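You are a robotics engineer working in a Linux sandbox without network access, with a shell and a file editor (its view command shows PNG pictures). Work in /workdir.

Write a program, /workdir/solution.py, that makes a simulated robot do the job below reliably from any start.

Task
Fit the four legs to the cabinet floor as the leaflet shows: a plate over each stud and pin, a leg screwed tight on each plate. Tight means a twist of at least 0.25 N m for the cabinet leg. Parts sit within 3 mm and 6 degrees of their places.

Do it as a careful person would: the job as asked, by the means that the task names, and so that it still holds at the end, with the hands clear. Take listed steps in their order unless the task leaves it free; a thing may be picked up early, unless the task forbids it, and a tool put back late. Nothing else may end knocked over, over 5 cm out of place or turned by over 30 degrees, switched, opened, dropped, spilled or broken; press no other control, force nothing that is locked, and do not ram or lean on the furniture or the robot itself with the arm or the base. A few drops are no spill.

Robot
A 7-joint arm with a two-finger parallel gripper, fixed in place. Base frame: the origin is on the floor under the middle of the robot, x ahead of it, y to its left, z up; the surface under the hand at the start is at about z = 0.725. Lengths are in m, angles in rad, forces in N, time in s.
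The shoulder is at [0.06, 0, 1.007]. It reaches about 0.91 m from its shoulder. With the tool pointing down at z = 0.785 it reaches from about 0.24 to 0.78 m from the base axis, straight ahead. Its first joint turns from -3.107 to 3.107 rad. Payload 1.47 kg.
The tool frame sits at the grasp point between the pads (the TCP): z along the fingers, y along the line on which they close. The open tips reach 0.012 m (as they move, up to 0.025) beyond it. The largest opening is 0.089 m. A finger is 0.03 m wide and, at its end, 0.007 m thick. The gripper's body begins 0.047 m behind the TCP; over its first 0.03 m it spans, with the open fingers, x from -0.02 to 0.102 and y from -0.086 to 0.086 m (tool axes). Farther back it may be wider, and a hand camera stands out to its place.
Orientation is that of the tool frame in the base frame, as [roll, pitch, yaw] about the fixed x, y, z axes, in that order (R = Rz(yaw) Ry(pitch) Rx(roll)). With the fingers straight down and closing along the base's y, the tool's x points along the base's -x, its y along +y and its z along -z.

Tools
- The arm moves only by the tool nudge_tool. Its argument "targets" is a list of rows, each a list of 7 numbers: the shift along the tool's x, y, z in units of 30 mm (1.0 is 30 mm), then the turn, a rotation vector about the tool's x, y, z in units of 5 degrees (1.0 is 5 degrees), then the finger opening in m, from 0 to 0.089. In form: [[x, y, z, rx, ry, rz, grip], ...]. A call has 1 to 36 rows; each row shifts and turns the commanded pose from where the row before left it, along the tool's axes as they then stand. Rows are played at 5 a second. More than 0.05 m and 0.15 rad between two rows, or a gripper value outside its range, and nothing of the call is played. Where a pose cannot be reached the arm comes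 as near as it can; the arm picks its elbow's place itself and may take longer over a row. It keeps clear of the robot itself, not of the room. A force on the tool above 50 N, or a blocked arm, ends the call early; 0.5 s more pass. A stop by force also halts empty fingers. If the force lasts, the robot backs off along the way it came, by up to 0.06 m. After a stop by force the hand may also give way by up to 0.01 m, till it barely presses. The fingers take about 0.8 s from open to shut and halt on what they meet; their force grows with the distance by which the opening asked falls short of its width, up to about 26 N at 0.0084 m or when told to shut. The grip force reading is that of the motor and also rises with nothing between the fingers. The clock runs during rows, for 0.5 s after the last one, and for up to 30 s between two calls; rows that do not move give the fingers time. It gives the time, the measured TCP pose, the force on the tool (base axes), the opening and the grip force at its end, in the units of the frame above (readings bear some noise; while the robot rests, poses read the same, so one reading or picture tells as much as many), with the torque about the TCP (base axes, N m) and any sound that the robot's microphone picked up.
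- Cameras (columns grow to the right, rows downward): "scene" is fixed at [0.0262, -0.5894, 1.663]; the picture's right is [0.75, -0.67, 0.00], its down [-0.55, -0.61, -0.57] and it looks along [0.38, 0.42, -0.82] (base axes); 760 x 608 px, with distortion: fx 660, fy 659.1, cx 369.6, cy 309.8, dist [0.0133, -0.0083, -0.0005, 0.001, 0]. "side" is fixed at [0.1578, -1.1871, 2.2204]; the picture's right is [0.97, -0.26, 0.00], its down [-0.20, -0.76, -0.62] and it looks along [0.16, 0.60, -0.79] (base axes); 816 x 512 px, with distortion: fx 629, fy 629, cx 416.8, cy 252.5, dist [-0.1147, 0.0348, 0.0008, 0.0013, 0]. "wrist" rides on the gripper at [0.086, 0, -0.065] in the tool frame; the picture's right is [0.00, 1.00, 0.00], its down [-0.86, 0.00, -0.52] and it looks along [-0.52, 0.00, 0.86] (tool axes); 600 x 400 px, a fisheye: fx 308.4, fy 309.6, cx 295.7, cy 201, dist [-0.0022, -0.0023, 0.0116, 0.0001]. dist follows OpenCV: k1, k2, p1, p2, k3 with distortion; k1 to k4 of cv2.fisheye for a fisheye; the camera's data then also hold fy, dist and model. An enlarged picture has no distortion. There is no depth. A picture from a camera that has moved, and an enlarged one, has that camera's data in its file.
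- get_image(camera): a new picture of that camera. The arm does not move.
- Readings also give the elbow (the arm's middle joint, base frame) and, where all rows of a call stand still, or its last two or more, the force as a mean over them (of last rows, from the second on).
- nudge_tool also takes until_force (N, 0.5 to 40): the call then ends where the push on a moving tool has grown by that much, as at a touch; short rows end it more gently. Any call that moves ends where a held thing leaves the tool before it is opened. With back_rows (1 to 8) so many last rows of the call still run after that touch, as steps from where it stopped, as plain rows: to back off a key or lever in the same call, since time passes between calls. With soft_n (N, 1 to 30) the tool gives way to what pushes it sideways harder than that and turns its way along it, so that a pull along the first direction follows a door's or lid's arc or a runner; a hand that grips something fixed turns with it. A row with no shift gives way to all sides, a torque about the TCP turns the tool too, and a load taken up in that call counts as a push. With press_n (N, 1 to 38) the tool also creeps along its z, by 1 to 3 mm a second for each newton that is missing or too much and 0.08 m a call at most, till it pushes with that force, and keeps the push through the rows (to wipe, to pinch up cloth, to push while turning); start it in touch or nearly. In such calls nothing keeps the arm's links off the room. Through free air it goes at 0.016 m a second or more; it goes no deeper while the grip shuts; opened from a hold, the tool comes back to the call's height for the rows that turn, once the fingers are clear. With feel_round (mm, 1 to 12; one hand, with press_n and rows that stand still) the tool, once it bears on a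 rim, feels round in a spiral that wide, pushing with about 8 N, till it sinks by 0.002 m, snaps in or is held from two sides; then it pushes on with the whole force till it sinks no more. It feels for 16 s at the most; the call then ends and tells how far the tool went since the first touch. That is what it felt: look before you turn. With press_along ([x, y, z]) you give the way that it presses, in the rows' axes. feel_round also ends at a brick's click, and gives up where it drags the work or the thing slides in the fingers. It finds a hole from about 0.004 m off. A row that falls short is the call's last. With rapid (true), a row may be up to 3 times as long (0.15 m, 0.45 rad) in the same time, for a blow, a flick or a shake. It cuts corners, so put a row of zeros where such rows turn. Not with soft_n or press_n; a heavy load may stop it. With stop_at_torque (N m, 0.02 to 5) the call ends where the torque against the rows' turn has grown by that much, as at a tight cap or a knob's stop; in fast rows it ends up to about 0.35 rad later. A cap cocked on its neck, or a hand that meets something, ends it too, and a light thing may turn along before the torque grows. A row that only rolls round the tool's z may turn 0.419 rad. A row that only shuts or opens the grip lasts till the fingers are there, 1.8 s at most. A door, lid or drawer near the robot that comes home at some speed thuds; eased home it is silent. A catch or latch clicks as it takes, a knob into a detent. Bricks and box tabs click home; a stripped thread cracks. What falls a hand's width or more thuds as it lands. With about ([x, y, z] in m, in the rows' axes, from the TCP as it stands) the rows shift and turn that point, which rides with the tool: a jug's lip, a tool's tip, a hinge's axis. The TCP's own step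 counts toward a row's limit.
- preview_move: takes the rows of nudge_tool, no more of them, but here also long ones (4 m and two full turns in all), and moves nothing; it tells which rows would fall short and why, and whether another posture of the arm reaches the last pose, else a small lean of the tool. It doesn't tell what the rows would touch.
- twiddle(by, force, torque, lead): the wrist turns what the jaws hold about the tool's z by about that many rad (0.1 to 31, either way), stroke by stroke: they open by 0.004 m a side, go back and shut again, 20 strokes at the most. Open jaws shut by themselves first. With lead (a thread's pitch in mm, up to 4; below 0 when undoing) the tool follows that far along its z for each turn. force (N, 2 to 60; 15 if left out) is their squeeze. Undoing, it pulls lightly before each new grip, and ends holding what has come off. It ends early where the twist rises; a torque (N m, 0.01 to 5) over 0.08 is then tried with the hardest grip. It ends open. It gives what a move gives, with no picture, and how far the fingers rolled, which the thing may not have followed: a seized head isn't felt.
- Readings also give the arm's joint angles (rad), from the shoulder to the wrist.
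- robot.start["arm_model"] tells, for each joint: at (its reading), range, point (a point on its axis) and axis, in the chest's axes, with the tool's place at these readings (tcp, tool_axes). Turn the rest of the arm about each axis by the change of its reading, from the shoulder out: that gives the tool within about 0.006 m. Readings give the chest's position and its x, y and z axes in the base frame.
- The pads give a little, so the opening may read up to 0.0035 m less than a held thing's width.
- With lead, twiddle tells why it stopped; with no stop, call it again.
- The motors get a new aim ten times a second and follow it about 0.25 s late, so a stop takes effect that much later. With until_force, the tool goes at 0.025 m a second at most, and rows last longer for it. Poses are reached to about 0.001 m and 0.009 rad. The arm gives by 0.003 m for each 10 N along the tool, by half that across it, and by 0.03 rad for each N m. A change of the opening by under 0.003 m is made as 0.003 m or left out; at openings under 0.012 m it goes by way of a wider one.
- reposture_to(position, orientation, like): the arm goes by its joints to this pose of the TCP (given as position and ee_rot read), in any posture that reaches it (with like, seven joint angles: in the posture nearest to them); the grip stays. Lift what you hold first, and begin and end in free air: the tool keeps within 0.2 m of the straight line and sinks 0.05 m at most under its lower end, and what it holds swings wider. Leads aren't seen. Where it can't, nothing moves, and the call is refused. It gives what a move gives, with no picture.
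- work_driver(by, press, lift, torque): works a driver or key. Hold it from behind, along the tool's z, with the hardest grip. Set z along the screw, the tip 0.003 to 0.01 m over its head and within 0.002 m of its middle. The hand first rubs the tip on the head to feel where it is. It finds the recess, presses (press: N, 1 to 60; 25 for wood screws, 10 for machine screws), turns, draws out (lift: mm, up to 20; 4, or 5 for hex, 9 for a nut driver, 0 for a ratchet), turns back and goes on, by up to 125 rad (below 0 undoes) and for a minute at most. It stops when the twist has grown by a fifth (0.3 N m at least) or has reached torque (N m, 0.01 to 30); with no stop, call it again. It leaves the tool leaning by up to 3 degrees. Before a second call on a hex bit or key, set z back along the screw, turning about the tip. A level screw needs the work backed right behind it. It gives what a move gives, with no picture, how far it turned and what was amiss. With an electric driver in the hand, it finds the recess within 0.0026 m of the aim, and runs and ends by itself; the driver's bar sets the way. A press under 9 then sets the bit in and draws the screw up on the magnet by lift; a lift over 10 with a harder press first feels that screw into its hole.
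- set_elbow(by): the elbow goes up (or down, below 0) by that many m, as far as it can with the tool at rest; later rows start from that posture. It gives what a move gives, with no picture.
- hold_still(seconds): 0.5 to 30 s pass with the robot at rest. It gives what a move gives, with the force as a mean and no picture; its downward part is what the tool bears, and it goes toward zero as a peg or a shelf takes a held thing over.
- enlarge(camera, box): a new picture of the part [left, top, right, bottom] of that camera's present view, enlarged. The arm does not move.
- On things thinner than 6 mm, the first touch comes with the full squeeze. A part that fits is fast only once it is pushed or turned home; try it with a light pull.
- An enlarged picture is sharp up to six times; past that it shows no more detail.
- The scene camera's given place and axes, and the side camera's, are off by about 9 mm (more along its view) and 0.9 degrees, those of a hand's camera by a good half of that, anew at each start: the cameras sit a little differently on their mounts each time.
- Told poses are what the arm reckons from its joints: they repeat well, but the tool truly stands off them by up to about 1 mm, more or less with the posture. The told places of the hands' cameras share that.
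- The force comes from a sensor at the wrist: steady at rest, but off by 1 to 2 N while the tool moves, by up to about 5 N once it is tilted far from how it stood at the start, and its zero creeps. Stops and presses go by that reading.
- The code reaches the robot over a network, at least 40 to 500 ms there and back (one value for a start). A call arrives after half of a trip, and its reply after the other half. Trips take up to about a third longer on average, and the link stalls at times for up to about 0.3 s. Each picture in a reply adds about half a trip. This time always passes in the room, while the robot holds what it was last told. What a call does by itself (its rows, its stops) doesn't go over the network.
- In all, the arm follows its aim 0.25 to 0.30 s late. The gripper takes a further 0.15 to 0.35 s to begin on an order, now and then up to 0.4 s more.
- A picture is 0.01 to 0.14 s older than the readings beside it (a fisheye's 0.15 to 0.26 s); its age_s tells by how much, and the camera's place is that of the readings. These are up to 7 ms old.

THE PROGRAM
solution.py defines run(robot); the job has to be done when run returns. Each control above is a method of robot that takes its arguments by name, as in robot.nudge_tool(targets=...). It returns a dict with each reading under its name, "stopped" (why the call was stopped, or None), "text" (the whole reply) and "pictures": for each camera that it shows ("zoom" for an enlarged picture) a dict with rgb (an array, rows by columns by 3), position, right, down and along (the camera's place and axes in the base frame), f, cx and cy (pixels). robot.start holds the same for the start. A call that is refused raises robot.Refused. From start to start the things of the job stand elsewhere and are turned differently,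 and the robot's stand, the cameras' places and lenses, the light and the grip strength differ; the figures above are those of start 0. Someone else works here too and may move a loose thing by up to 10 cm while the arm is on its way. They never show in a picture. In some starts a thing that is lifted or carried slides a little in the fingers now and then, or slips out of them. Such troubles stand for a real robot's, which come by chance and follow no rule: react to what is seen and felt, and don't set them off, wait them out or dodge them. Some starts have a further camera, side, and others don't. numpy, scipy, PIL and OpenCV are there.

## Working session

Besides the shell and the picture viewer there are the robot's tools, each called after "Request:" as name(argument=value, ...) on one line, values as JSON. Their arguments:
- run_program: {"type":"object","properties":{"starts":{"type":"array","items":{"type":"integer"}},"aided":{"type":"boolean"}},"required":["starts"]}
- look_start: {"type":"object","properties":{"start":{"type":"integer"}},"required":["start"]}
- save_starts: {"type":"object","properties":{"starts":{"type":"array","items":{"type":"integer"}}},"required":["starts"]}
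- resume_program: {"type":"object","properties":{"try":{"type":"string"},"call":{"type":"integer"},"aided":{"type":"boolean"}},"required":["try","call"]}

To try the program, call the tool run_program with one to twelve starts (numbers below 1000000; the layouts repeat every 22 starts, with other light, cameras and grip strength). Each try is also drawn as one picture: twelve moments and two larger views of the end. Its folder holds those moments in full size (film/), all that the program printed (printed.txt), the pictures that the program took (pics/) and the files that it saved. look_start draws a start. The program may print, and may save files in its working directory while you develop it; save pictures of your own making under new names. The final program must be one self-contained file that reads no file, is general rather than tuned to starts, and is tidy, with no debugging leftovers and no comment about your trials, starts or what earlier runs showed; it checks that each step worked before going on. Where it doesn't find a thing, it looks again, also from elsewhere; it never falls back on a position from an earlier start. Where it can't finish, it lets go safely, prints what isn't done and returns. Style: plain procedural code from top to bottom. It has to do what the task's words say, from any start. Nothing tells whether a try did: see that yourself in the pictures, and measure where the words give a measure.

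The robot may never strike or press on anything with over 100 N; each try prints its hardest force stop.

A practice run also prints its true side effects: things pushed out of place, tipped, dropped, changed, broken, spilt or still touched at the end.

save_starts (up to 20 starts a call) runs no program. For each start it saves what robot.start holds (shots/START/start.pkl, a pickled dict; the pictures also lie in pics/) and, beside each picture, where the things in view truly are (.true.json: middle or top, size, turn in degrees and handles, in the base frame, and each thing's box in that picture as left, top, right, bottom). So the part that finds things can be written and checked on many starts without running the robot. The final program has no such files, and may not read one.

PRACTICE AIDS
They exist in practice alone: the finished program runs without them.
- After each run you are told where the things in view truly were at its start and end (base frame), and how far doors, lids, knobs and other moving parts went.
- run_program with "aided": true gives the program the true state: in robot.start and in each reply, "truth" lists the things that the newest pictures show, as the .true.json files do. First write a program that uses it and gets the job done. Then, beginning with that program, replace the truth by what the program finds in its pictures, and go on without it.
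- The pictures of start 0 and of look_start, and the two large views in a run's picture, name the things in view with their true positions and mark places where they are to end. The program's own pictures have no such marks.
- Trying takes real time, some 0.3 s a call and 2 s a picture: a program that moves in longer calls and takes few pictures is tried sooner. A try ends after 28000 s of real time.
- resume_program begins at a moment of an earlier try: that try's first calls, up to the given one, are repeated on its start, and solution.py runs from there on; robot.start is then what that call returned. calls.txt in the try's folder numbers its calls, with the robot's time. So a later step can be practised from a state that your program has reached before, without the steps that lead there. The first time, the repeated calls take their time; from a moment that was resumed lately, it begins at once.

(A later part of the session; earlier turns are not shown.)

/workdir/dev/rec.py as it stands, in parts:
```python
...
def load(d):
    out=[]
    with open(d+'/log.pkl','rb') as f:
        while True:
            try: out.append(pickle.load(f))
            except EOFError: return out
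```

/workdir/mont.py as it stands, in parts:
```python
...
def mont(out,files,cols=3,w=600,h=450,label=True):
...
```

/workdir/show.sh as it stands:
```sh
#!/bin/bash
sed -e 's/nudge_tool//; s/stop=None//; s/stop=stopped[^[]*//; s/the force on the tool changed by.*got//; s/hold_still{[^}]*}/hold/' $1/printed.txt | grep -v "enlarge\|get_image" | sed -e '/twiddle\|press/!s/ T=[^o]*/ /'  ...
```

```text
truly, at the start (base frame, m): cabinet floor panel middle [0.471, 0.205, 0.747], turned -88.0 degrees; leg plate middle [0.612, 0.591, 0.731], turned 144.0 degrees; leg plate middle [0.313, 0.526, 0.731], turned -67.0 degrees; leg plate middle [0.435, -0.084, 0.731], turned -179.0 degrees; leg plate middle [0.687, -0.217, 0.731], turned 60.0 degrees; cabinet leg middle [0.483, 0.688, 0.749], turned -165.0 degrees; cabinet leg middle [0.51, -0.219, 0.749], turned 56.0 degrees; cabinet leg middle [0.606, -0.109, 0.749], turned -10.0 degrees; cabinet leg middle [0.48, 0.535, 0.749], turned 20.0 degrees
truly, at the end (base frame, m): cabinet floor panel middle [0.471, 0.205, 0.747], turned -88.0 degrees; leg plate middle [0.612, 0.591, 0.731], turned 144.0 degrees; leg plate middle [0.313, 0.526, 0.731], turned -67.0 degrees; leg plate middle [0.435, -0.084, 0.731], turned -179.0 degrees; leg plate middle [0.687, -0.217, 0.731], turned 60.0 degrees; cabinet leg middle [0.483, 0.688, 0.749], turned -165.0 degrees; cabinet leg middle [0.51, -0.219, 0.749], turned 56.0 degrees; cabinet leg middle [0.606, -0.109, 0.749], turned -10.0 degrees; cabinet leg middle [0.48, 0.535, 0.749], turned 20.0 degrees
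, 0.03, 0.72, -0.02] stop=None  (3.3s)
  #2 get_image{'camera': 'wrist'}  (1.4s)
  #3 nudge_tool{'targets': 6} t=6.5 p=[0.5231, 0.1288, 1.0941] e=[-3.138, -0.545, 0.272] F=[-0.2, -0.2, -0.1] T=[0.04, -0.02, 0.01] o=0.0888 g=0.1 q=[0.47, -0.39, -0.18, 2.27, -0.11, 0.71, 0.08] stop=None  (3.3s)
  #4 get_image{'camera': 'wrist'}  (2.3s)
  #5 nudge_tool{'targets': 6} t=9.1 p=[0.5222, -0.1278, 1.0945] e=[-3.136, -0.546, -0.269] F=[0.0, -0.3, -0.1] T=[0.06, 0.0, 0.02] o=0.0888 g=0.1 q=[0.17, -0.42, -0.38, 2.27, -0.26, 0.73, 0.18] stop=None  (2.4s)
  #6 get_image{'camera': 'wrist'}  (1.5s)
  #7 nudge_tool{'targets': 6} t=12.5 p=[0.3951, -0.3442, 1.0942] e=[-3.136, -0.545, -0.799] F=[-0.1, -0.1, -0.1] T=[0.02, -0.01, 0.0] o=0.0888 g=0.1 q=[-0.17, -0.46, -0.54, 2.26, -0.39, 0.76, 0.28] stop=None  (2.9s)
  #8 get_image{'camera': 'wrist'}  (2.5s)
  #9 reposture_to{} t=15.6 p=[0.4045, 0.0135, 0.9128] e=[3.14, -0.3, -0.504] F=[0.1, -0.2, 0.0] T=[0.06, 0.03, 0.0] o=0.0888 g=0.1 q=[0.12, -0.54, -0.0, 2.78, -0.28, 0.67, 0.82] stop=None  (2.7s)
  #10 enlarge{'camera': 'wrist', 'box': [235, 140, 356, 262]}  (1.6s)
  #11 nudge_tool{'targets': 3} t=18.3 p=[0.3986, 0.0165, 0.8208] e=[3.14, -0.004, -0.498] F=[0.1, -0.1, 0.0] T=[0.02, 0.01, 0.01] o=0.0888 g=0.0 q=[0.2, -0.17, -0.15, 2.7, -0.05, 0.61, 0.59] stop=None  (2.7s)
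  #12 enlarge{'camera': 'wrist', 'box': [196, 102, 394, 299]}  (2.1s)
  #13 nudge_tool{'targets': 14} t=22.6 p=[0.4049, 0.0047, 0.8202] e=[3.136, 0.0, 1.505] F=[0.2, -0.2, 0.0] T=[0.03, 0.04, 0.01] o=0.0888 g=0.0 q=[0.37, -0.16, -0.37, 2.68, -0.1, 0.6, -1.42] stop=None  (4.6s)
  #14 enlarge{'camera': 'wrist', 'box': [196, 102, 394, 300]}  (1.4s)
  #15 nudge_tool{'targets': 16} t=27.3 p=[0.4125, 0.0175, 0.8205] e=[3.138, 0.0, -2.494] F=[-0.1, -0.1, -0.1] T=[0.01, 0.0, 0.01] o=0.0888 g=0.0 q=[1.45, -0.69, -1.44, 2.58, -0.92, 0.92, -3.07] stop=None  (3.9s)
  #16 enlarge{'camera': 'wrist', 'box': [196, 101, 394, 299]}  (2.1s)
  #17 reposture_to{} t=32.3 p=[0.4179, -0.0809, 0.8848] e=[3.142, -0.396, -0.187] F=[0.1, -0.3, 0.1] T=[0.04, 0.02, 0.02] o=0.0888 g=0.0 q=[-0.2, -0.45, -0.03, 2.88, 0.01, 0.31, -0.05] stop=None  (5.2s)
  #18 enlarge{'camera': 'wrist', 'box': [157, 62, 433, 338]}  (2.1s)
  #19 reposture_to{} t=35.1 p=[0.4941, -0.2112, 0.9027] e=[3.136, -0.402, -0.403] F=[-0.1, -0.3, -0.1] T=[0.06, -0.01, 0.02] o=0.0888 g=0.0 q=[-0.45, -0.08, -0.0, 2.48, 0.04, 0.33, -0.09] stop=None  (3.1s)
  #20 enlarge{'camera': 'wrist', 'box': [157, 63, 433, 339]}  (2.0s)

start 16: the program ran to its end; ended at 29 s after 20 calls; force stops 0; side effects: none; picture: runs/006_start16/film.png
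truly, at the start (base frame, m): cabinet floor panel middle [0.48, -0.09, 0.747], turned -90.0 degrees; leg plate middle [0.752, 0.222, 0.731], turned -45.0 degrees; leg plate middle [0.355, 0.241, 0.731], turned -165.0 degrees; leg plate middle [0.301, -0.457, 0.731], turned 105.0 degrees; leg plate middle [0.514, -0.402, 0.731], turned 131.0 degrees; cabinet leg middle [0.515, 0.2, 0.749], turned 164.0 degrees; cabinet leg middle [0.424, -0.575, 0.749], turned 40.0 degrees; cabinet leg middle [0.576, -0.572, 0.749], turned -72.0 degrees; cabinet leg middle [0.7, 0.362, 0.749], turned 107.0 degrees; leaflet middle [0.785, -0.097, 0.858], turned -82.0 degrees
truly, at the end (base frame, m): cabinet floor panel middle [0.48, -0.09, 0.747], turned -90.0 degrees; leg plate middle [0.752, 0.222, 0.731], turned -45.0 degrees; leg plate middle [0.355, 0.241, 0.731], turned -165.0 degrees; leg plate middle [0.301, -0.457, 0.731], turned 105.0 degrees; leg plate middle [0.514, -0.402, 0.731], turned 131.0 degrees; cabinet leg middle [0.515, 0.2, 0.749], turned 164.0 degrees; cabinet leg middle [0.424, -0.575, 0.749], turned 40.0 degrees; cabinet leg middle [0.576, -0.572, 0.749], turned -72.0 degrees; cabinet leg middle [0.7, 0.362, 0.749], turned 107.0 degrees
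5] e=[-3.138, -0.543, 0.272] F=[1.2, 0.1, -1.3] T=[0.03, 0.06, 0.02] o=0.0888 g=0.0 q=[0.47, -0.39, -0.18, 2.27, -0.11, 0.72, 0.08] stop=None  (3.6s)
  #4 get_image{'camera': 'wrist'}  (2.1s)
  #5 nudge_tool{'targets': 6} t=8.3 p=[0.5226, -0.1282, 1.0944] e=[-3.14, -0.539, -0.269] F=[1.4, 0.7, -1.0] T=[-0.11, 0.11, -0.09] o=0.0888 g=0.0 q=[0.17, -0.42, -0.38, 2.26, -0.26, 0.74, 0.19] stop=None  (1.9s)
  #6 get_image{'camera': 'wrist'}  (1.4s)
  #7 nudge_tool{'targets': 6} t=11.0 p=[0.3951, -0.3441, 1.0946] e=[-3.14, -0.546, -0.796] F=[1.2, 1.2, -0.7] T=[-0.19, 0.11, -0.13] o=0.0888 g=0.0 q=[-0.17, -0.46, -0.54, 2.26, -0.39, 0.76, 0.28] stop=None  (2.9s)
  #8 get_image{'camera': 'wrist'}  (1.7s)
  #9 reposture_to{} t=13.4 p=[0.4058, -0.279, 0.9127] e=[3.14, -0.3, -0.501] F=[0.8, 0.4, -0.4] T=[-0.06, 0.1, -0.04] o=0.0888 g=0.2 q=[-0.71, -0.19, 0.02, 2.51, 0.12, 0.52, -0.28] stop=None  (2.6s)
  #10 enlarge{'camera': 'wrist', 'box': [234, 139, 355, 261]}  (1.8s)
  #11 nudge_tool{'targets': 3} t=14.8 p=[0.4009, -0.2764, 0.8205] e=[-3.138, -0.002, -0.502] F=[0.3, -0.2, 0.0] T=[0.03, 0.05, 0.01] o=0.0888 g=0.1 q=[-0.71, 0.14, 0.03, 2.35, 0.0, 0.66, -0.18] stop=None  (1.4s)
  #12 enlarge{'camera': 'wrist', 'box': [196, 102, 394, 300]}  (1.2s)
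  #13 nudge_tool{'targets': 14} t=18.4 p=[0.4072, -0.2879, 0.8212] e=[-3.142, 0.0, 1.501] F=[-0.1, -0.2, 0.0] T=[0.03, -0.02, 0.0] o=0.0888 g=0.1 q=[-0.86, 0.17, 0.17, 2.3, -0.04, 0.68, -2.16] stop=None  (3.8s)
  #14 enlarge{'camera': 'wrist', 'box': [197, 101, 394, 299]}  (1.7s)
  #15 nudge_tool{'targets': 16} t=22.8 p=[0.4123, -0.2771, 0.8194] e=[3.14, 0.0, -3.006] F=[0.4, -0.7, -0.1] T=[0.1, 0.05, 0.0] o=0.0888 g=0.2 q=[-1.94, 1.76, 1.81, 2.18, -1.58, 1.87, -3.06] stop=None ['out of reach, approached as far as the arm can: row 13 (row 13: joint 7 at its end (1 is at the shoulder); short by 0.001 m and 0.087 rad)'] (6.9s)
  #16 enlarge{'camera': 'wrist', 'box': [192, 109, 389, 306]}  (1.4s)
  #17 reposture_to{} t=27.0 p=[0.5, -0.3907, 0.8851] e=[-3.138, -0.401, -0.668] F=[0.7, 1.0, -0.5] T=[-0.14, 0.07, -0.07] o=0.0888 g=0.0 q=[-0.74, 0.27, 0.01, 2.1, 0.07, 0.37, -0.12] stop=None  (5.6s)
  #18 enlarge{'camera': 'wrist', 'box': [158, 62, 434, 338]}  (1.8s)
  #19 reposture_to{} t=28.5 p=[0.4125, -0.5604, 0.9026] e=[-3.14, -0.403, -0.939] F=[0.7, 0.5, -0.5] T=[-0.1, 0.08, -0.05] o=0.0888 g=0.1 q=[-1.01, 0.46, -0.01, 1.77, 0.07, 0.52, -0.13] stop=None  (1.5s)
  #20 enlarge{'camera': 'wrist', 'box': [156, 62, 433, 338]}  (1.3s)

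start 17: the program ran to its end; ended at 38 s after 20 calls; force stops 0; side effects: none; picture: runs/006_start17/film.png
truly, at the start (base frame, m): cabinet floor panel middle [0.548, 0.025, 0.747], turned -86.0 degrees; leg plate middle [0.55, 0.322, 0.731], turned -169.0 degrees; leg plate middle [0.416, 0.333, 0.731], turned 162.0 degrees; leg plate middle [0.868, -0.146, 0.731], turned 2.0 degrees; leg plate middle [0.528, -0.436, 0.731], turned 39.0 degrees; cabinet leg middle [0.46, 0.503, 0.749], turned -42.0 degrees; cabinet leg middle [0.758, -0.418, 0.749], turned -143.0 degrees; cabinet leg middle [0.641, -0.286, 0.749], turned -29.0 degrees; cabinet leg middle [0.596, 0.471, 0.749], turned -30.0 degrees
truly, at the end (base frame, m): cabinet floor panel middle [0.548, 0.025, 0.747], turned -86.0 degrees; leg plate middle [0.55, 0.322, 0.731], turned -169.0 degrees; leg plate middle [0.416, 0.333, 0.731], turned 162.0 degrees; leg plate middle [0.868, -0.146, 0.731], turned 2.0 degrees; leg plate middle [0.528, -0.436, 0.731], turned 39.0 degrees; cabinet leg middle [0.46, 0.503, 0.749], turned -42.0 degrees; cabinet leg middle [0.758, -0.418, 0.749], turned -143.0 degrees; cabinet leg middle [0.641, -0.286, 0.749], turned -29.0 degrees; cabinet leg middle [0.596, 0.471, 0.749], turned -30.0 degrees
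14, -0.548, 0.272] F=[-0.7, 0.2, -0.1] T=[-0.02, -0.09, -0.04] o=0.0888 g=0.0 q=[0.46, -0.39, -0.16, 2.27, -0.11, 0.71, 0.08] stop=None  (3.0s)
  #4 get_image{'camera': 'wrist'}  (1.9s)
  #5 nudge_tool{'targets': 6} t=9.6 p=[0.5223, -0.1281, 1.0952] e=[-3.14, -0.543, -0.269] F=[-0.9, 0.1, -0.1] T=[0.0, -0.12, 0.02] o=0.0888 g=0.2 q=[0.16, -0.42, -0.37, 2.26, -0.25, 0.74, 0.18] stop=None  (2.1s)
  #6 get_image{'camera': 'wrist'}  (1.8s)
  #7 nudge_tool{'targets': 6} t=13.2 p=[0.395, -0.3434, 1.0946] e=[-3.136, -0.543, -0.799] F=[-0.5, 0.1, 0.0] T=[0.0, -0.06, 0.02] o=0.0888 g=0.0 q=[-0.14, -0.47, -0.56, 2.26, -0.4, 0.77, 0.29] stop=None  (3.2s)
  #8 get_image{'camera': 'wrist'}  (1.9s)
  #9 reposture_to{} t=16.3 p=[0.4879, -0.1694, 0.9127] e=[3.136, -0.303, -0.503] F=[-0.4, 0.0, -0.1] T=[0.0, -0.06, 0.0] o=0.0888 g=0.0 q=[-0.36, -0.14, -0.01, 2.46, -0.09, 0.52, 0.21] stop=None  (3.0s)
  #10 enlarge{'camera': 'wrist', 'box': [233, 141, 354, 262]}  (1.6s)
  #11 nudge_tool{'targets': 3} t=18.6 p=[0.4824, -0.1663, 0.8204] e=[-3.138, 0.0, -0.497] F=[-0.1, -0.1, 0.2] T=[0.01, -0.01, -0.01] o=0.0888 g=0.1 q=[-0.35, 0.18, -0.02, 2.29, 0.01, 0.67, 0.11] stop=None  (2.2s)
  #12 enlarge{'camera': 'wrist', 'box': [196, 102, 394, 300]}  (2.3s)
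  #13 nudge_tool{'targets': 14} t=23.7 p=[0.4892, -0.1777, 0.8201] e=[-3.14, -0.002, 1.499] F=[-0.1, 0.0, 0.4] T=[0.0, -0.02, 0.0] o=0.0888 g=0.1 q=[-0.55, 0.21, 0.16, 2.25, -0.05, 0.69, -1.85] stop=None  (5.2s)
  #14 enlarge{'camera': 'wrist', 'box': [195, 102, 394, 300]}  (2.1s)
  #15 nudge_tool{'targets': 16} t=29.0 p=[0.4947, -0.1646, 0.8197] e=[3.14, -0.005, -2.721] F=[-0.2, -0.2, -0.1] T=[0.03, -0.02, -0.01] o=0.0888 g=0.2 q=[-1.61, 1.68, 1.78, 2.12, -1.55, 1.81, -3.06] stop=None ['out of reach, approached as far as the arm can: row 15 (row 15: joint 7 at its end (1 is at the shoulder); short by 0.0 m and 0.087 rad)'] (5.6s)
  #16 enlarge{'camera': 'wrist', 'box': [191, 105, 389, 303]}  (2.3s)
  #17 reposture_to{} t=34.8 p=[0.5149, -0.4246, 0.8844] e=[-3.14, -0.398, -0.691] F=[-0.5, -0.1, -0.1] T=[0.0, -0.07, 0.01] o=0.0888 g=0.0 q=[-0.76, 0.37, 0.0, 1.96, 0.06, 0.42, -0.12] stop=None  (5.9s)
  #18 enlarge{'camera': 'wrist', 'box': [158, 62, 434, 339]}  (2.0s)
  #19 reposture_to{} t=37.6 p=[0.6237, -0.2796, 0.9029] e=[-3.14, -0.4, -0.422] F=[-0.4, 0.0, 0.0] T=[0.0, -0.06, 0.01] o=0.0888 g=0.0 q=[-0.46, 0.36, -0.0, 1.92, 0.04, 0.47, -0.07] stop=None  (4.0s)
  #20 enlarge{'camera': 'wrist', 'box': [156, 61, 432, 338]}  (1.5s)
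```

```bash
cd /workdir; ls runs; ./show.sh $(ls -d runs/* | tail -1)
```

```text
002_start0
003_start0
004_start0
005_start0
006_start0
006_start1
006_start11
006_start12
006_start13
006_start15
006_start16
006_start17
006_start2
006_start3
006_start5
006_start8
  #1 reposture_to{} t=3.7 p=[0.3945, 0.345, 1.0953] e=[-3.14, -0.543, 0.798] F=[-0.8, 0.0, -1.9] o=0.0888 g=0.1 q=[0.77, -0.39, 0.03, 2.27, 0.02, 0.72, -0.01]   (4.0s)
  #3 {'targets': 6} t=5.7 p=[0.5231, 0.1271, 1.0946] e=[-3.134, -0.544, 0.266] F=[-0.9, -0.2, -2.0] o=0.0888 g=0.0 q=[0.45, -0.39, -0.16, 2.27, -0.1, 0.72, 0.07]   (2.0s)
  #5 {'targets': 6} t=7.8 p=[0.5229, -0.1282, 1.0949] e=[3.14, -0.541, -0.269] F=[-0.3, 0.1, -0.9] o=0.0888 g=0.1 q=[0.15, -0.42, -0.37, 2.26, -0.25, 0.74, 0.18]   (2.0s)
  #7 {'targets': 6} t=9.9 p=[0.3943, -0.3447, 1.0946] e=[-3.14, -0.543, -0.803] F=[0.0, 0.2, -0.4] o=0.0888 g=0.0 q=[-0.15, -0.46, -0.55, 2.26, -0.4, 0.77, 0.3]   (2.0s)
  #9 reposture_to{} t=12.3 p=[0.4823, -0.0698, 0.9126] e=[-3.14, -0.302, -0.499] F=[-0.2, 0.1, -0.1] o=0.0888 g=0.0 q=[-0.12, -0.24, -0.01, 2.55, -0.21, 0.55, 0.52]   (2.4s)
  #11 {'targets': 3} t=14.4 p=[0.477, -0.0663, 0.8207] e=[3.142, -0.002, -0.501] F=[0.0, -0.1, 0.3] o=0.0888 g=0.2 q=[-0.1, 0.09, -0.05, 2.41, 0.01, 0.64, 0.34]   (1.9s)
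  #13 {'targets': 14} t=18.1 p=[0.4831, -0.0788, 0.8206] e=[3.14, -0.002, 1.501] F=[-0.1, 0.0, 0.2] o=0.0888 g=0.2 q=[-0.24, 0.11, 0.05, 2.38, -0.0, 0.65, -1.68]   (4.0s)
  #15 {'targets': 16} t=23.0 p=[0.4897, -0.0641, 0.8197] e=[3.14, 0.004, -2.501] F=[0.4, -0.2, 0.0] o=0.0888 g=0.0 q=[-1.52, 1.42, 1.68, 2.24, -1.39, 1.55, -3.06]   (6.0s)
  #18 reposture_to{} t=28.2 p=[0.5096, -0.2144, 0.9026] e=[3.138, -0.398, -0.396] F=[0.2, 0.2, -0.2] o=0.0888 g=0.1 q=[-0.58, -0.03, 0.13, 2.43, 0.06, 0.34, -0.1]   (6.6s)
```

```bash
cd /workdir; ls; ls dev runs; cat dev/p0_head.py dev/p1_kin.py
```

```text
dev
mont.py
pics
runs
shots
show.sh
solution.py
start0
view
dev:
__pycache__
basic.py
cal0.py
p0_head.py
p1_kin.py
p2_move.py
p3_cam.py
rec.py
sheet.py
t_kin.py
x0.pkl

runs:
002_start0
003_start0
004_start0
005_start0
006_start0
006_start1
006_start11
006_start12
006_start13
006_start15
006_start16
006_start17
006_start2
006_start3
006_start5
006_start8
"""Fit the four plates, then the four legs, to the cabinet floor.

Everything is found with the hand camera.  A pose is a pair (position, axes), the axes being the
columns of a rotation matrix.  A plate's frame lies at the foot of its stud hole with x toward the
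pin hole; a leg's frame lies at the mouth of its bore with z toward the foot.
"""
import itertools

import cv2
import numpy as np
from scipy.optimize import least_squares, minimize
from scipy.spatial.transform import Rotation

X, Y, UP = np.eye(3)
DOWN = np.diag([1.0, -1.0, -1.0])

# The parts, in metres.
PANEL = np.array([0.48, 0.23, 0.018])
STUD_PLACES = [(0.19, 0.072), (0.19, -0.072), (-0.19, -0.072), (-0.19, 0.072)]
STUD_HEIGHT = 0.027
PIN_OFFSET = 0.036
PLATE_THICKNESS = 0.012
LEG_LENGTH = 0.1
THREAD_LENGTH = 0.006
THREAD_PITCH_MM = 1.5
TIGHT = 0.25
LEAFLET = np.array([0.42, 0.297])
LEAFLET_LEAN = 0.48

# The hand.
WIDE_OPEN = 0.089
CAMERA_PLACE = np.array([0.086, 0.0, -0.065])
CAMERA_AXES = Rotation.from_euler("zy", [np.pi / 2, -0.5455]).as_matrix()

# What is known of the robot and the room while the program runs.
S = {}


# ---------------------------------------------------------------- geometry

def turn(vector):
    return Rotation.from_rotvec(vector).as_matrix()


def angle_between(a, b):
    return Rotation.from_matrix(a.T @ b).magnitude()


def unit(vector):
    return vector / np.linalg.norm(vector)


def heading(angle):
    return np.array([np.cos(angle), np.sin(angle), 0.0])


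def bearing(vector):
    return np.arctan2(vector[1], vector[0])


def gap(a, b):
    """Distance between two points as seen from above."""
    return np.hypot(a[0] - b[0], a[1] - b[1])


def compose(a, b):
    return a[0] + a[1] @ b[0], a[1] @ b[1]


def inverse(pose):
    return -pose[1].T @ pose[0], pose[1].T


def shifted(pose, by):
    return pose[0] + by, pose[1]


def to_world(pose, points):
    return pose[0] + points @ pose[1].T


def to_local(pose, points):
    return (points - pose[0]) @ pose[1]


def grid(*axes):
    return np.array(list(itertools.product(*axes)), float)


def ring(radius, z, count=40, x=0.0):
    a = np.arange(count) * 2 * np.pi / count
    return np.c_[x + radius * np.cos(a), radius * np.sin(a), np.full(count, z)]


# ---------------------------------------------------------------- the arm's kinematics

def forward(joints):
    """For rows of joint angles: the TCP, the tool's axes, and each joint's place and axis."""
    model = S["arm"]
    axes = np.tile(np.eye(3), (len(joints), 1, 1))
    origin = np.tile(S["chest"], (len(joints), 1))
    places, hinges = [], []
    for i, (point, axis) in enumerate(zip(model["point"], model["axis"])):
        places.append(origin + axes @ point)
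        hinges.append(axes @ axis)
        axes = axes @ turn(np.outer(joints[:, i] - model["at"][i], axis))
        origin = places[-1] - axes @ point
    return (origin + axes @ model["tcp"], axes @ model["tool_axes"].T,
            np.stack(places, 1), np.stack(hinges, 1))


def solve_joints(positions, axes, joints):
    """Joint angles for many tool poses, from the given guesses, and which of them got there."""
    low, high = S["arm"]["range"].T + np.array([[0.1], [-0.1]])
    low[3] = 0.62
    joints = np.clip(joints, low, high)
    weight = np.tile([1, 1, 0.15, 1, 1, 1, 1.0], (len(joints), 1))
    for _ in range(40):
        tcp, tool, places, hinges = forward(joints)
        twist = Rotation.from_matrix(axes @ tool.transpose(0, 2, 1)).as_rotvec()
        error = np.c_[positions - tcp, 0.3 * twist]
        if np.abs(error).max() < 2e-4:
            break
        jacobian = np.concatenate([np.cross(hinges, tcp[:, None] - places), 0.3 * hinges], 2)
        weighted = jacobian * weight[..., None]
        gram = jacobian.transpose(0, 2, 1) @ weighted + 1e-4 * np.eye(6)
        step = (weighted @ np.linalg.solve(gram, error[..., None]))[..., 0]
        wanted = joints + step / np.maximum(1, np.abs(step).max(1, keepdims=True) / 0.4)
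        joints = np.clip(wanted, low, high)
        weight[joints != wanted] *= 0.3
    return joints, np.abs(error).max(1) < 6e-4


def postures(poses):
    """For each tool pose an easy posture and its strain, which is infinite if out of reach."""
    positions, axes = (np.array(column) for column in zip(*poses))
    wrists = positions - 0.2 * axes[:, :, 2] - S["shoulder"]
    swing = np.arctan2(wrists[:, 1], wrists[:, 0])
    roll = (swing + np.arctan2(-axes[:, 1, 0] - axes[:, 0, 1], axes[:, 0, 0] - axes[:, 1, 1])
            + np.pi) % (2 * np.pi) - np.pi
    guesses = np.tile([0, 0.4, 0, 1.9, 0, 0.9, 0.0], (3, len(poses), 1))
    guesses[:, :, 0] = swing
    guesses[:, :, 6] = roll, roll - 2 * np.pi * np.sign(roll), roll
    guesses[2, :, 5] = -0.4
    joints, reached = solve_joints(np.tile(positions, (3, 1)), np.tile(axes, (3, 1, 1)),
                                   guesses.reshape(-1, 7))
    strain = (np.abs(joints[:, 2]) + 0.3 * joints[:, 4] ** 2 + np.maximum(0, np.abs(joints[:, 6]) - 2.5)
              + np.maximum(0, 0.4 - np.abs(joints[:, 5])) + 2 * np.maximum(0, 0.95 - joints[:, 3])
              + 3 * np.maximum(0, joints[:, 3] - 2.7))
    reached &= (np.abs(joints[:, 2]) < 1.0) & (np.abs(joints[:, 4]) < 2.1)
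    strain = np.where(reached, strain, np.inf).reshape(3, -1)
    best, index = strain.argmin(0), np.arange(len(poses))
    return joints.reshape(3, -1, 7)[best, index], strain[best, index]


def read_arm(start):
    S["arm"] = {key: np.array(value, float) for key, value in start["arm_model"].items()}
    S["arm"]["axis"] /= np.linalg.norm(S["arm"]["axis"], axis=1, keepdims=True)
    S["chest"] = np.array(start["chest position"])
    S["shoulder"] = S["chest"] + S["arm"]["point"][0]
```

```bash
cd /workdir; cat dev/p2_move.py dev/p3_cam.py dev/rec.py solution.py; cat dev/sheet.py mont.py
```

```text
# ---------------------------------------------------------------- moving

def measured():
    reply = S["reply"]
    return np.array(reply["position"]), Rotation.from_euler("xyz", reply["ee_rot"]).as_matrix()


def call(control, **arguments):
    """Run a control that gives readings; if the tool isn't where it was sent, count from there."""
    S["reply"] = getattr(S["robot"], control)(**arguments)
    position, axes = measured()
    if np.linalg.norm(position - S["aim"][0]) > 0.003 or angle_between(axes, S["aim"][1]) > 0.02:
        S["aim"] = position, axes
    return S["reply"]


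def line(start, end, step):
    """Poses from start (left out) to end, no farther apart than a row may be."""
    twist = Rotation.from_matrix(start[1].T @ end[1]).as_rotvec()
    count = int(max(np.linalg.norm(end[0] - start[0]) / step, np.linalg.norm(twist) / 0.145)) + 1
    return [(start[0] + (end[0] - start[0]) * t, start[1] @ turn(twist * t))
            for t in np.arange(1, count + 1) / count]


def play(poses, **options):
    """Send the tool through the poses.  True if it came to the last one without a stop."""
    for first in range(0, len(poses), 36):
        part, rows, start = poses[first:first + 36], [], S["aim"]
        for before, after in zip([start] + part, part):
            shift, axes = compose(inverse(before), after)
            twist = Rotation.from_matrix(axes).as_rotvec(degrees=True)
            rows.append(np.r_[shift / 0.03, twist / 5, S["grip"]].tolist())
        S["aim"] = part[-1]
        reply = call("nudge_tool", targets=rows, **options)
        if reply["stopped"]:
            S["aim"] = measured()
            if "lies on the row's line" in reply["stopped"]:
                way = unit(part[-1][0] - start[0])
                S["aim"] = start[0] + way * ((S["aim"][0] - start[0]) @ way), part[-1][1]
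            return False
        if S["aim"] is not part[-1]:
            return False
    return True


def move(pose, step=0.03, **options):
    return play(line(S["aim"], pose, step), **options)


def set_grip(opening):
    S["grip"] = float(min(opening, WIDE_OPEN))
    play([S["aim"]] * 2)
    return S["reply"]["opening"]


def reposture(pose, joints):
    """Go to the pose by the joints, into the given posture.  False if the robot refuses."""
    try:
        S["reply"] = S["robot"].reposture_to(
            position=pose[0].tolist(), like=joints.tolist(),
            orientation=Rotation.from_matrix(pose[1]).as_euler("xyz").tolist())
    except S["robot"].Refused:
        return False
    arrived = not S["reply"]["stopped"] and np.linalg.norm(measured()[0] - pose[0]) < 0.003
    S["aim"] = pose if arrived else measured()
    return arrived


# ---------------------------------------------------------------- the hand camera

def mounted(view):
    """The view, with the camera put where the calibration says that it sits on the hand."""
    correction = S["mount"][:3], turn(S["mount"][3:])
    return dict(view, eye=compose(view["told"], correction))


def view_of(picture):
    axes = Rotation.from_matrix(np.c_[picture["right"], picture["down"], picture["along"]])
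    told = np.array(picture["position"], float), axes.as_matrix()
    return mounted(dict(picture, rgb=picture["rgb"].astype(np.float32), told=told,
                        opening=S["reply"]["opening"],
                        tool=compose(told, inverse((CAMERA_PLACE, CAMERA_AXES)))))


def project(view, points):
    """Pixels at which points of the base frame show."""
    ray = to_local(view["eye"], points)
    if view.get("model") == "fisheye":
        radius = np.hypot(ray[..., :1], ray[..., 1:2]) + 1e-9
        angle = np.arctan2(radius, ray[..., 2:])
        flat = ray[..., :2] / radius * angle * np.polyval([*view["dist"][::-1], 1], angle ** 2)
    else:
        flat = ray[..., :2] / np.maximum(ray[..., 2:], 0.005)
    return flat * (view["f"], view.get("fy", view["f"])) + (view["cx"], view["cy"])


def sample(image, pixels):
    """The image's values at a table of pixels; zero outside it."""
    return cv2.remap(image, np.clip(pixels, -9999, 9999).astype(np.float32), None, cv2.INTER_LINEAR)


def snapshot():
    return view_of(S["robot"].get_image(camera="wrist")["pictures"]["wrist"])


def close_up(point, size):
    """An enlarged picture that shows a stretch of this size round the point."""
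    lens = dict(S["robot"].start["pictures"]["wrist"])
    lens = mounted(dict(lens, told=compose(measured(), (CAMERA_PLACE, CAMERA_AXES))))
    corner = np.array(lens["rgb"].shape[1::-1])
    half = np.clip(lens["f"] * np.arctan(size / 2 / np.linalg.norm(point - lens["eye"][0])), 50, 190)
    middle = np.clip(project(lens, point), half, corner - half)
    box = np.r_[middle - half, middle + half].astype(int).tolist()
    return view_of(S["robot"].enlarge(camera="wrist", box=box)["pictures"]["zoom"])


def looking_at(point, distance, yaw, lean):
    """The tool pose that puts the point in the picture's middle, the tool leaning toward yaw."""
    axes = turn(UP * yaw) @ turn(-Y * lean) @ DOWN
    return point - axes @ (CAMERA_PLACE + distance * CAMERA_AXES[:, 2]), axes

import pickle, time, numpy as np
class Rec:
    """Development wrapper: logs every call and keeps the replies."""
    def __init__(s, robot, verbose=True):
        s._r=robot; s.start=robot.start; s.Refused=robot.Refused; s.n=0; s.verbose=verbose
        s.f=open('log.pkl','wb'); pickle.dump(('start',{},robot.start,''),s.f); s.tag=''
    def __getattr__(s,name):
        fn=getattr(s._r,name)
        def call(**kw):
            t=time.time(); s.n+=1
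            try: r=fn(**kw)
            except s.Refused as e:
                print(f'  #{s.n} {name} REFUSED {e}'); raise
            pickle.dump((name,kw,r,s.tag),s.f); s.f.flush()
            if s.verbose:
                k={a:(b if a!='targets' else len(b)) for a,b in kw.items() if a not in('like','position','orientation')}
                std=('time_s','position','ee_rot','wrist_force','wrist_torque','opening','grip_force','joint angles','elbow','joints allow','chest')
                extra=[l for l in r['text'].split('\n') if not l.startswith(std)]
                if 'position' in r:
                    print(f"  #{s.n} {name}{k} t={r['time_s']} p={r['position']} e={r['ee_rot']} F={r['wrist_force']} T={r['wrist_torque']} o={r['opening']} g={r['grip_force']} q={np.round(r['joint angles'],2).tolist()} stop={r['stopped']} {extra or ''} ({time.time()-t:.1f}s)")
                else: print(f"  #{s.n} {name}{k} {extra if name=='preview_move' else ''} ({time.time()-t:.1f}s)")
            return r
        return call
def load(d):
    out=[]
    with open(d+'/log.pkl','rb') as f:
        while True:
            try: out.append(pickle.load(f))
            except EOFError: return out
import sys; sys.path.insert(0,'/workdir/dev')
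from rec import Rec
for f in ['p0_head','p1_kin','p2_move','p3_cam']: exec(open(f'/workdir/dev/{f}.py').read())
def go(pose):
    q,s=postures([pose])
    if np.isfinite(s[0]): return reposture(pose,q[0])
def run(robot):
    robot=Rec(robot); S.update(robot=robot,reply=robot.start,grip=0.089,mount=np.zeros(6)); S['aim']=measured(); read_arm(robot.start)
    robot.tag='survey'
    for i,az in enumerate([0.8,0.27,-0.27,-0.8]):
        pose=looking_at(np.array([0.06,0,0.725])+0.52*heading(az),0.47,az,0.545)
        go(pose) if i==0 else move(pose,0.045)
        snapshot()
    T=[t for t in robot.start['truth']]; P=[t for t in T if 'panel' in t['name']][0]
    u=heading(np.radians(P['yaw'])); v=np.cross(UP,u); v*=np.sign(v[0]); u*=np.sign(u[1])
    st=np.r_[P['centre'][:2],0.757]-0.19*u-0.072*v; robot.tag='stud'
    for i,(d,yaw,lean) in enumerate([(0.25,-0.5,0.3),(0.15,-0.5,0),(0.15,1.5,0),(0.15,-2.5,0)]):
        pose=looking_at(st,d,yaw,lean)
        go(pose) if i==0 else move(pose,0.045)
        close_up(st,0.1)
    for name,tag in [('leg plate','plate'),('cabinet leg','leg')]:
        t=min([t for t in T if t['name']==name],key=lambda t:gap(t['centre'],[0.4,-0.4])); c=np.array(t['centre']); robot.tag=tag
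        go(looking_at(c,0.25,bearing(c),0.4)); close_up(c,0.24)
import sys; sys.path.insert(0,'/workdir/dev'); sys.path.insert(0,'/workdir')
from rec import load; from mont import mont; import cv2
d=sys.argv[1]; lo,hi=int(sys.argv[2]),int(sys.argv[3]); cols=int(sys.argv[4]) if len(sys.argv)>4 else 5; w=int(sys.argv[5]) if len(sys.argv)>5 else 340
ims=[]
for i,(n,kw,r,t) in enumerate(load(d)):
    if i and r['pictures'] and lo<=i<=hi:
        im=list(r['pictures'].values())[0]['rgb'][...,::-1].copy(); cv2.putText(im,str(i),(5,30),0,1.1,(0,255,255),2); ims.append(im)
print(len(ims)); mont('/workdir/view/a.png',ims,cols,w,int(w*0.85))
import sys,cv2,numpy as np
def mont(out,files,cols=3,w=600,h=450,label=True):
    ims=[]
    for f in files:
        im=cv2.imread(f) if isinstance(f,str) else f
        s=min(w/im.shape[1],h/im.shape[0]); im=cv2.resize(im,None,fx=s,fy=s,interpolation=cv2.INTER_AREA if s<1 else cv2.INTER_CUBIC)
        c=np.zeros((h,w,3),np.uint8); c[:im.shape[0],:im.shape[1]]=im[:h,:w]
        if label and isinstance(f,str): cv2.putText(c,f.split('/')[-1][:-4],(4,14),0,0.5,(0,255,255),1)
        ims.append(c)
    while len(ims)%cols: ims.append(ims[0]*0)
    cv2.imwrite(out,np.vstack([np.hstack(ims[i:i+cols]) for i in range(0,len(ims),cols)]))
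if __name__=='__main__':
    mont(sys.argv[1],sys.argv[5:],int(sys.argv[2]),int(sys.argv[3]),int(sys.argv[4]))
```

```bash
cd /workdir; cat > dev/ds.py <<'E'
import sys; sys.path.insert(0,'/workdir/dev'); sys.path.insert(0,'/workdir')
from rec import load; from mont import mont
import glob
def env(parts=('p0_head','p1_kin','p2_move','p3_cam')):
    g={}
    for f in parts: exec(compile(open(f'/workdir/dev/{f}.py').read(),f,'exec'),g)
    return g
def views(g,d):
    import numpy as np
    L=load(d); S=g['S']; S.update(reply=L[0][2],mount=np.zeros(6)); g['read_arm'](L[0][2]); out=[]
    truth={}
    for i,(n,kw,r,t) in enumerate(L):
        if 'position' in r: S['reply']=r
        if i and r['pictures']:
            v=g['view_of'](list(r['pictures'].values())[0]); v['tag']=t; v['truth']=r.get('truth'); v['n']=i; out.append(v)
    return L,out
E
python3 - <<'E'
import sys; sys.path.insert(0,'/workdir/dev')
from ds import *
import numpy as np
g=env()
ims=[]
for s in [0,2,17]:
    L,V=views(g,f'runs/006_start{s}')
    ims+=[v['rgb'][...,::-1].astype(np.uint8) for v in V if v['tag']=='survey']
print([(v['tag'],v['rgb'].shape) for v in V]); print(V[0]['truth']); print(L[0][2].keys())
mont('view/a.png',ims,4,480,320)
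E
```

```text
[('survey', (400, 600, 3)), ('survey', (400, 600, 3)), ('survey', (400, 600, 3)), ('survey', (400, 600, 3)), ('stud', (600, 600, 3)), ('stud', (600, 600, 3)), ('stud', (600, 600, 3)), ('stud', (600, 600, 3)), ('plate', (600, 600, 3)), ('leg', (600, 600, 3))]
[{'name': 'cabinet floor panel', 'centre': [0.548, 0.025, 0.747], 'size': [0.48, 0.23, 0.045], 'yaw': -86.0, 'tilt': 0, 'foot_top_z': [0.725, 0.77]}, {'name': 'leg plate', 'centre': [0.55, 0.322, 0.731], 'size': [0.085, 0.054, 0.012], 'yaw': -169.0, 'tilt': 0, 'foot_top_z': [0.725, 0.737]}, {'name': 'leg plate', 'centre': [0.416, 0.333, 0.731], 'size': [0.085, 0.054, 0.012], 'yaw': 162.0, 'tilt': 0, 'foot_top_z': [0.725, 0.737]}, {'name': 'leg plate', 'centre': [0.868, -0.146, 0.731], 'size': [0.085, 0.054, 0.012], 'yaw': 2.0, 'tilt': 0, 'foot_top_z': [0.725, 0.737]}, {'name': 'leg plate', 'centre': [0.528, -0.436, 0.731], 'size': [0.085, 0.054, 0.012], 'yaw': 39.0, 'tilt': 0, 'foot_top_z': [0.725, 0.737]}, {'name': 'cabinet leg', 'centre': [0.46, 0.503, 0.749], 'size': [0.05, 0.05, 0.1], 'yaw': -42.0, 'tilt': 88, 'foot_top_z': [0.722, 0.776]}, {'name': 'cabinet leg', 'centre': [0.758, -0.418, 0.749], 'size': [0.05, 0.05, 0.1], 'yaw': -143.0, 'tilt': 88, 'foot_top_z': [0.722, 0.776]}, {'name': 'cabinet leg', 'centre': [0.641, -0.286, 0.749], 'size': [0.05, 0.05, 0.1], 'yaw': -29.0, 'tilt': 88, 'foot_top_z': [0.722, 0.776]}, {'name': 'cabinet leg', 'centre': [0.596, 0.471, 0.749], 'size': [0.05, 0.05, 0.1], 'yaw': -30.0, 'tilt': 88, 'foot_top_z': [0.722, 0.776]}]
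dict_keys(['stopped', 'text', 'time_s', 'position', 'ee_rot', 'wrist_force', 'wrist_torque', 'opening', 'grip_force', 'joint angles', 'elbow', 'chest position', 'chest axes', 'truth', 'pictures', 'arm_model'])
```

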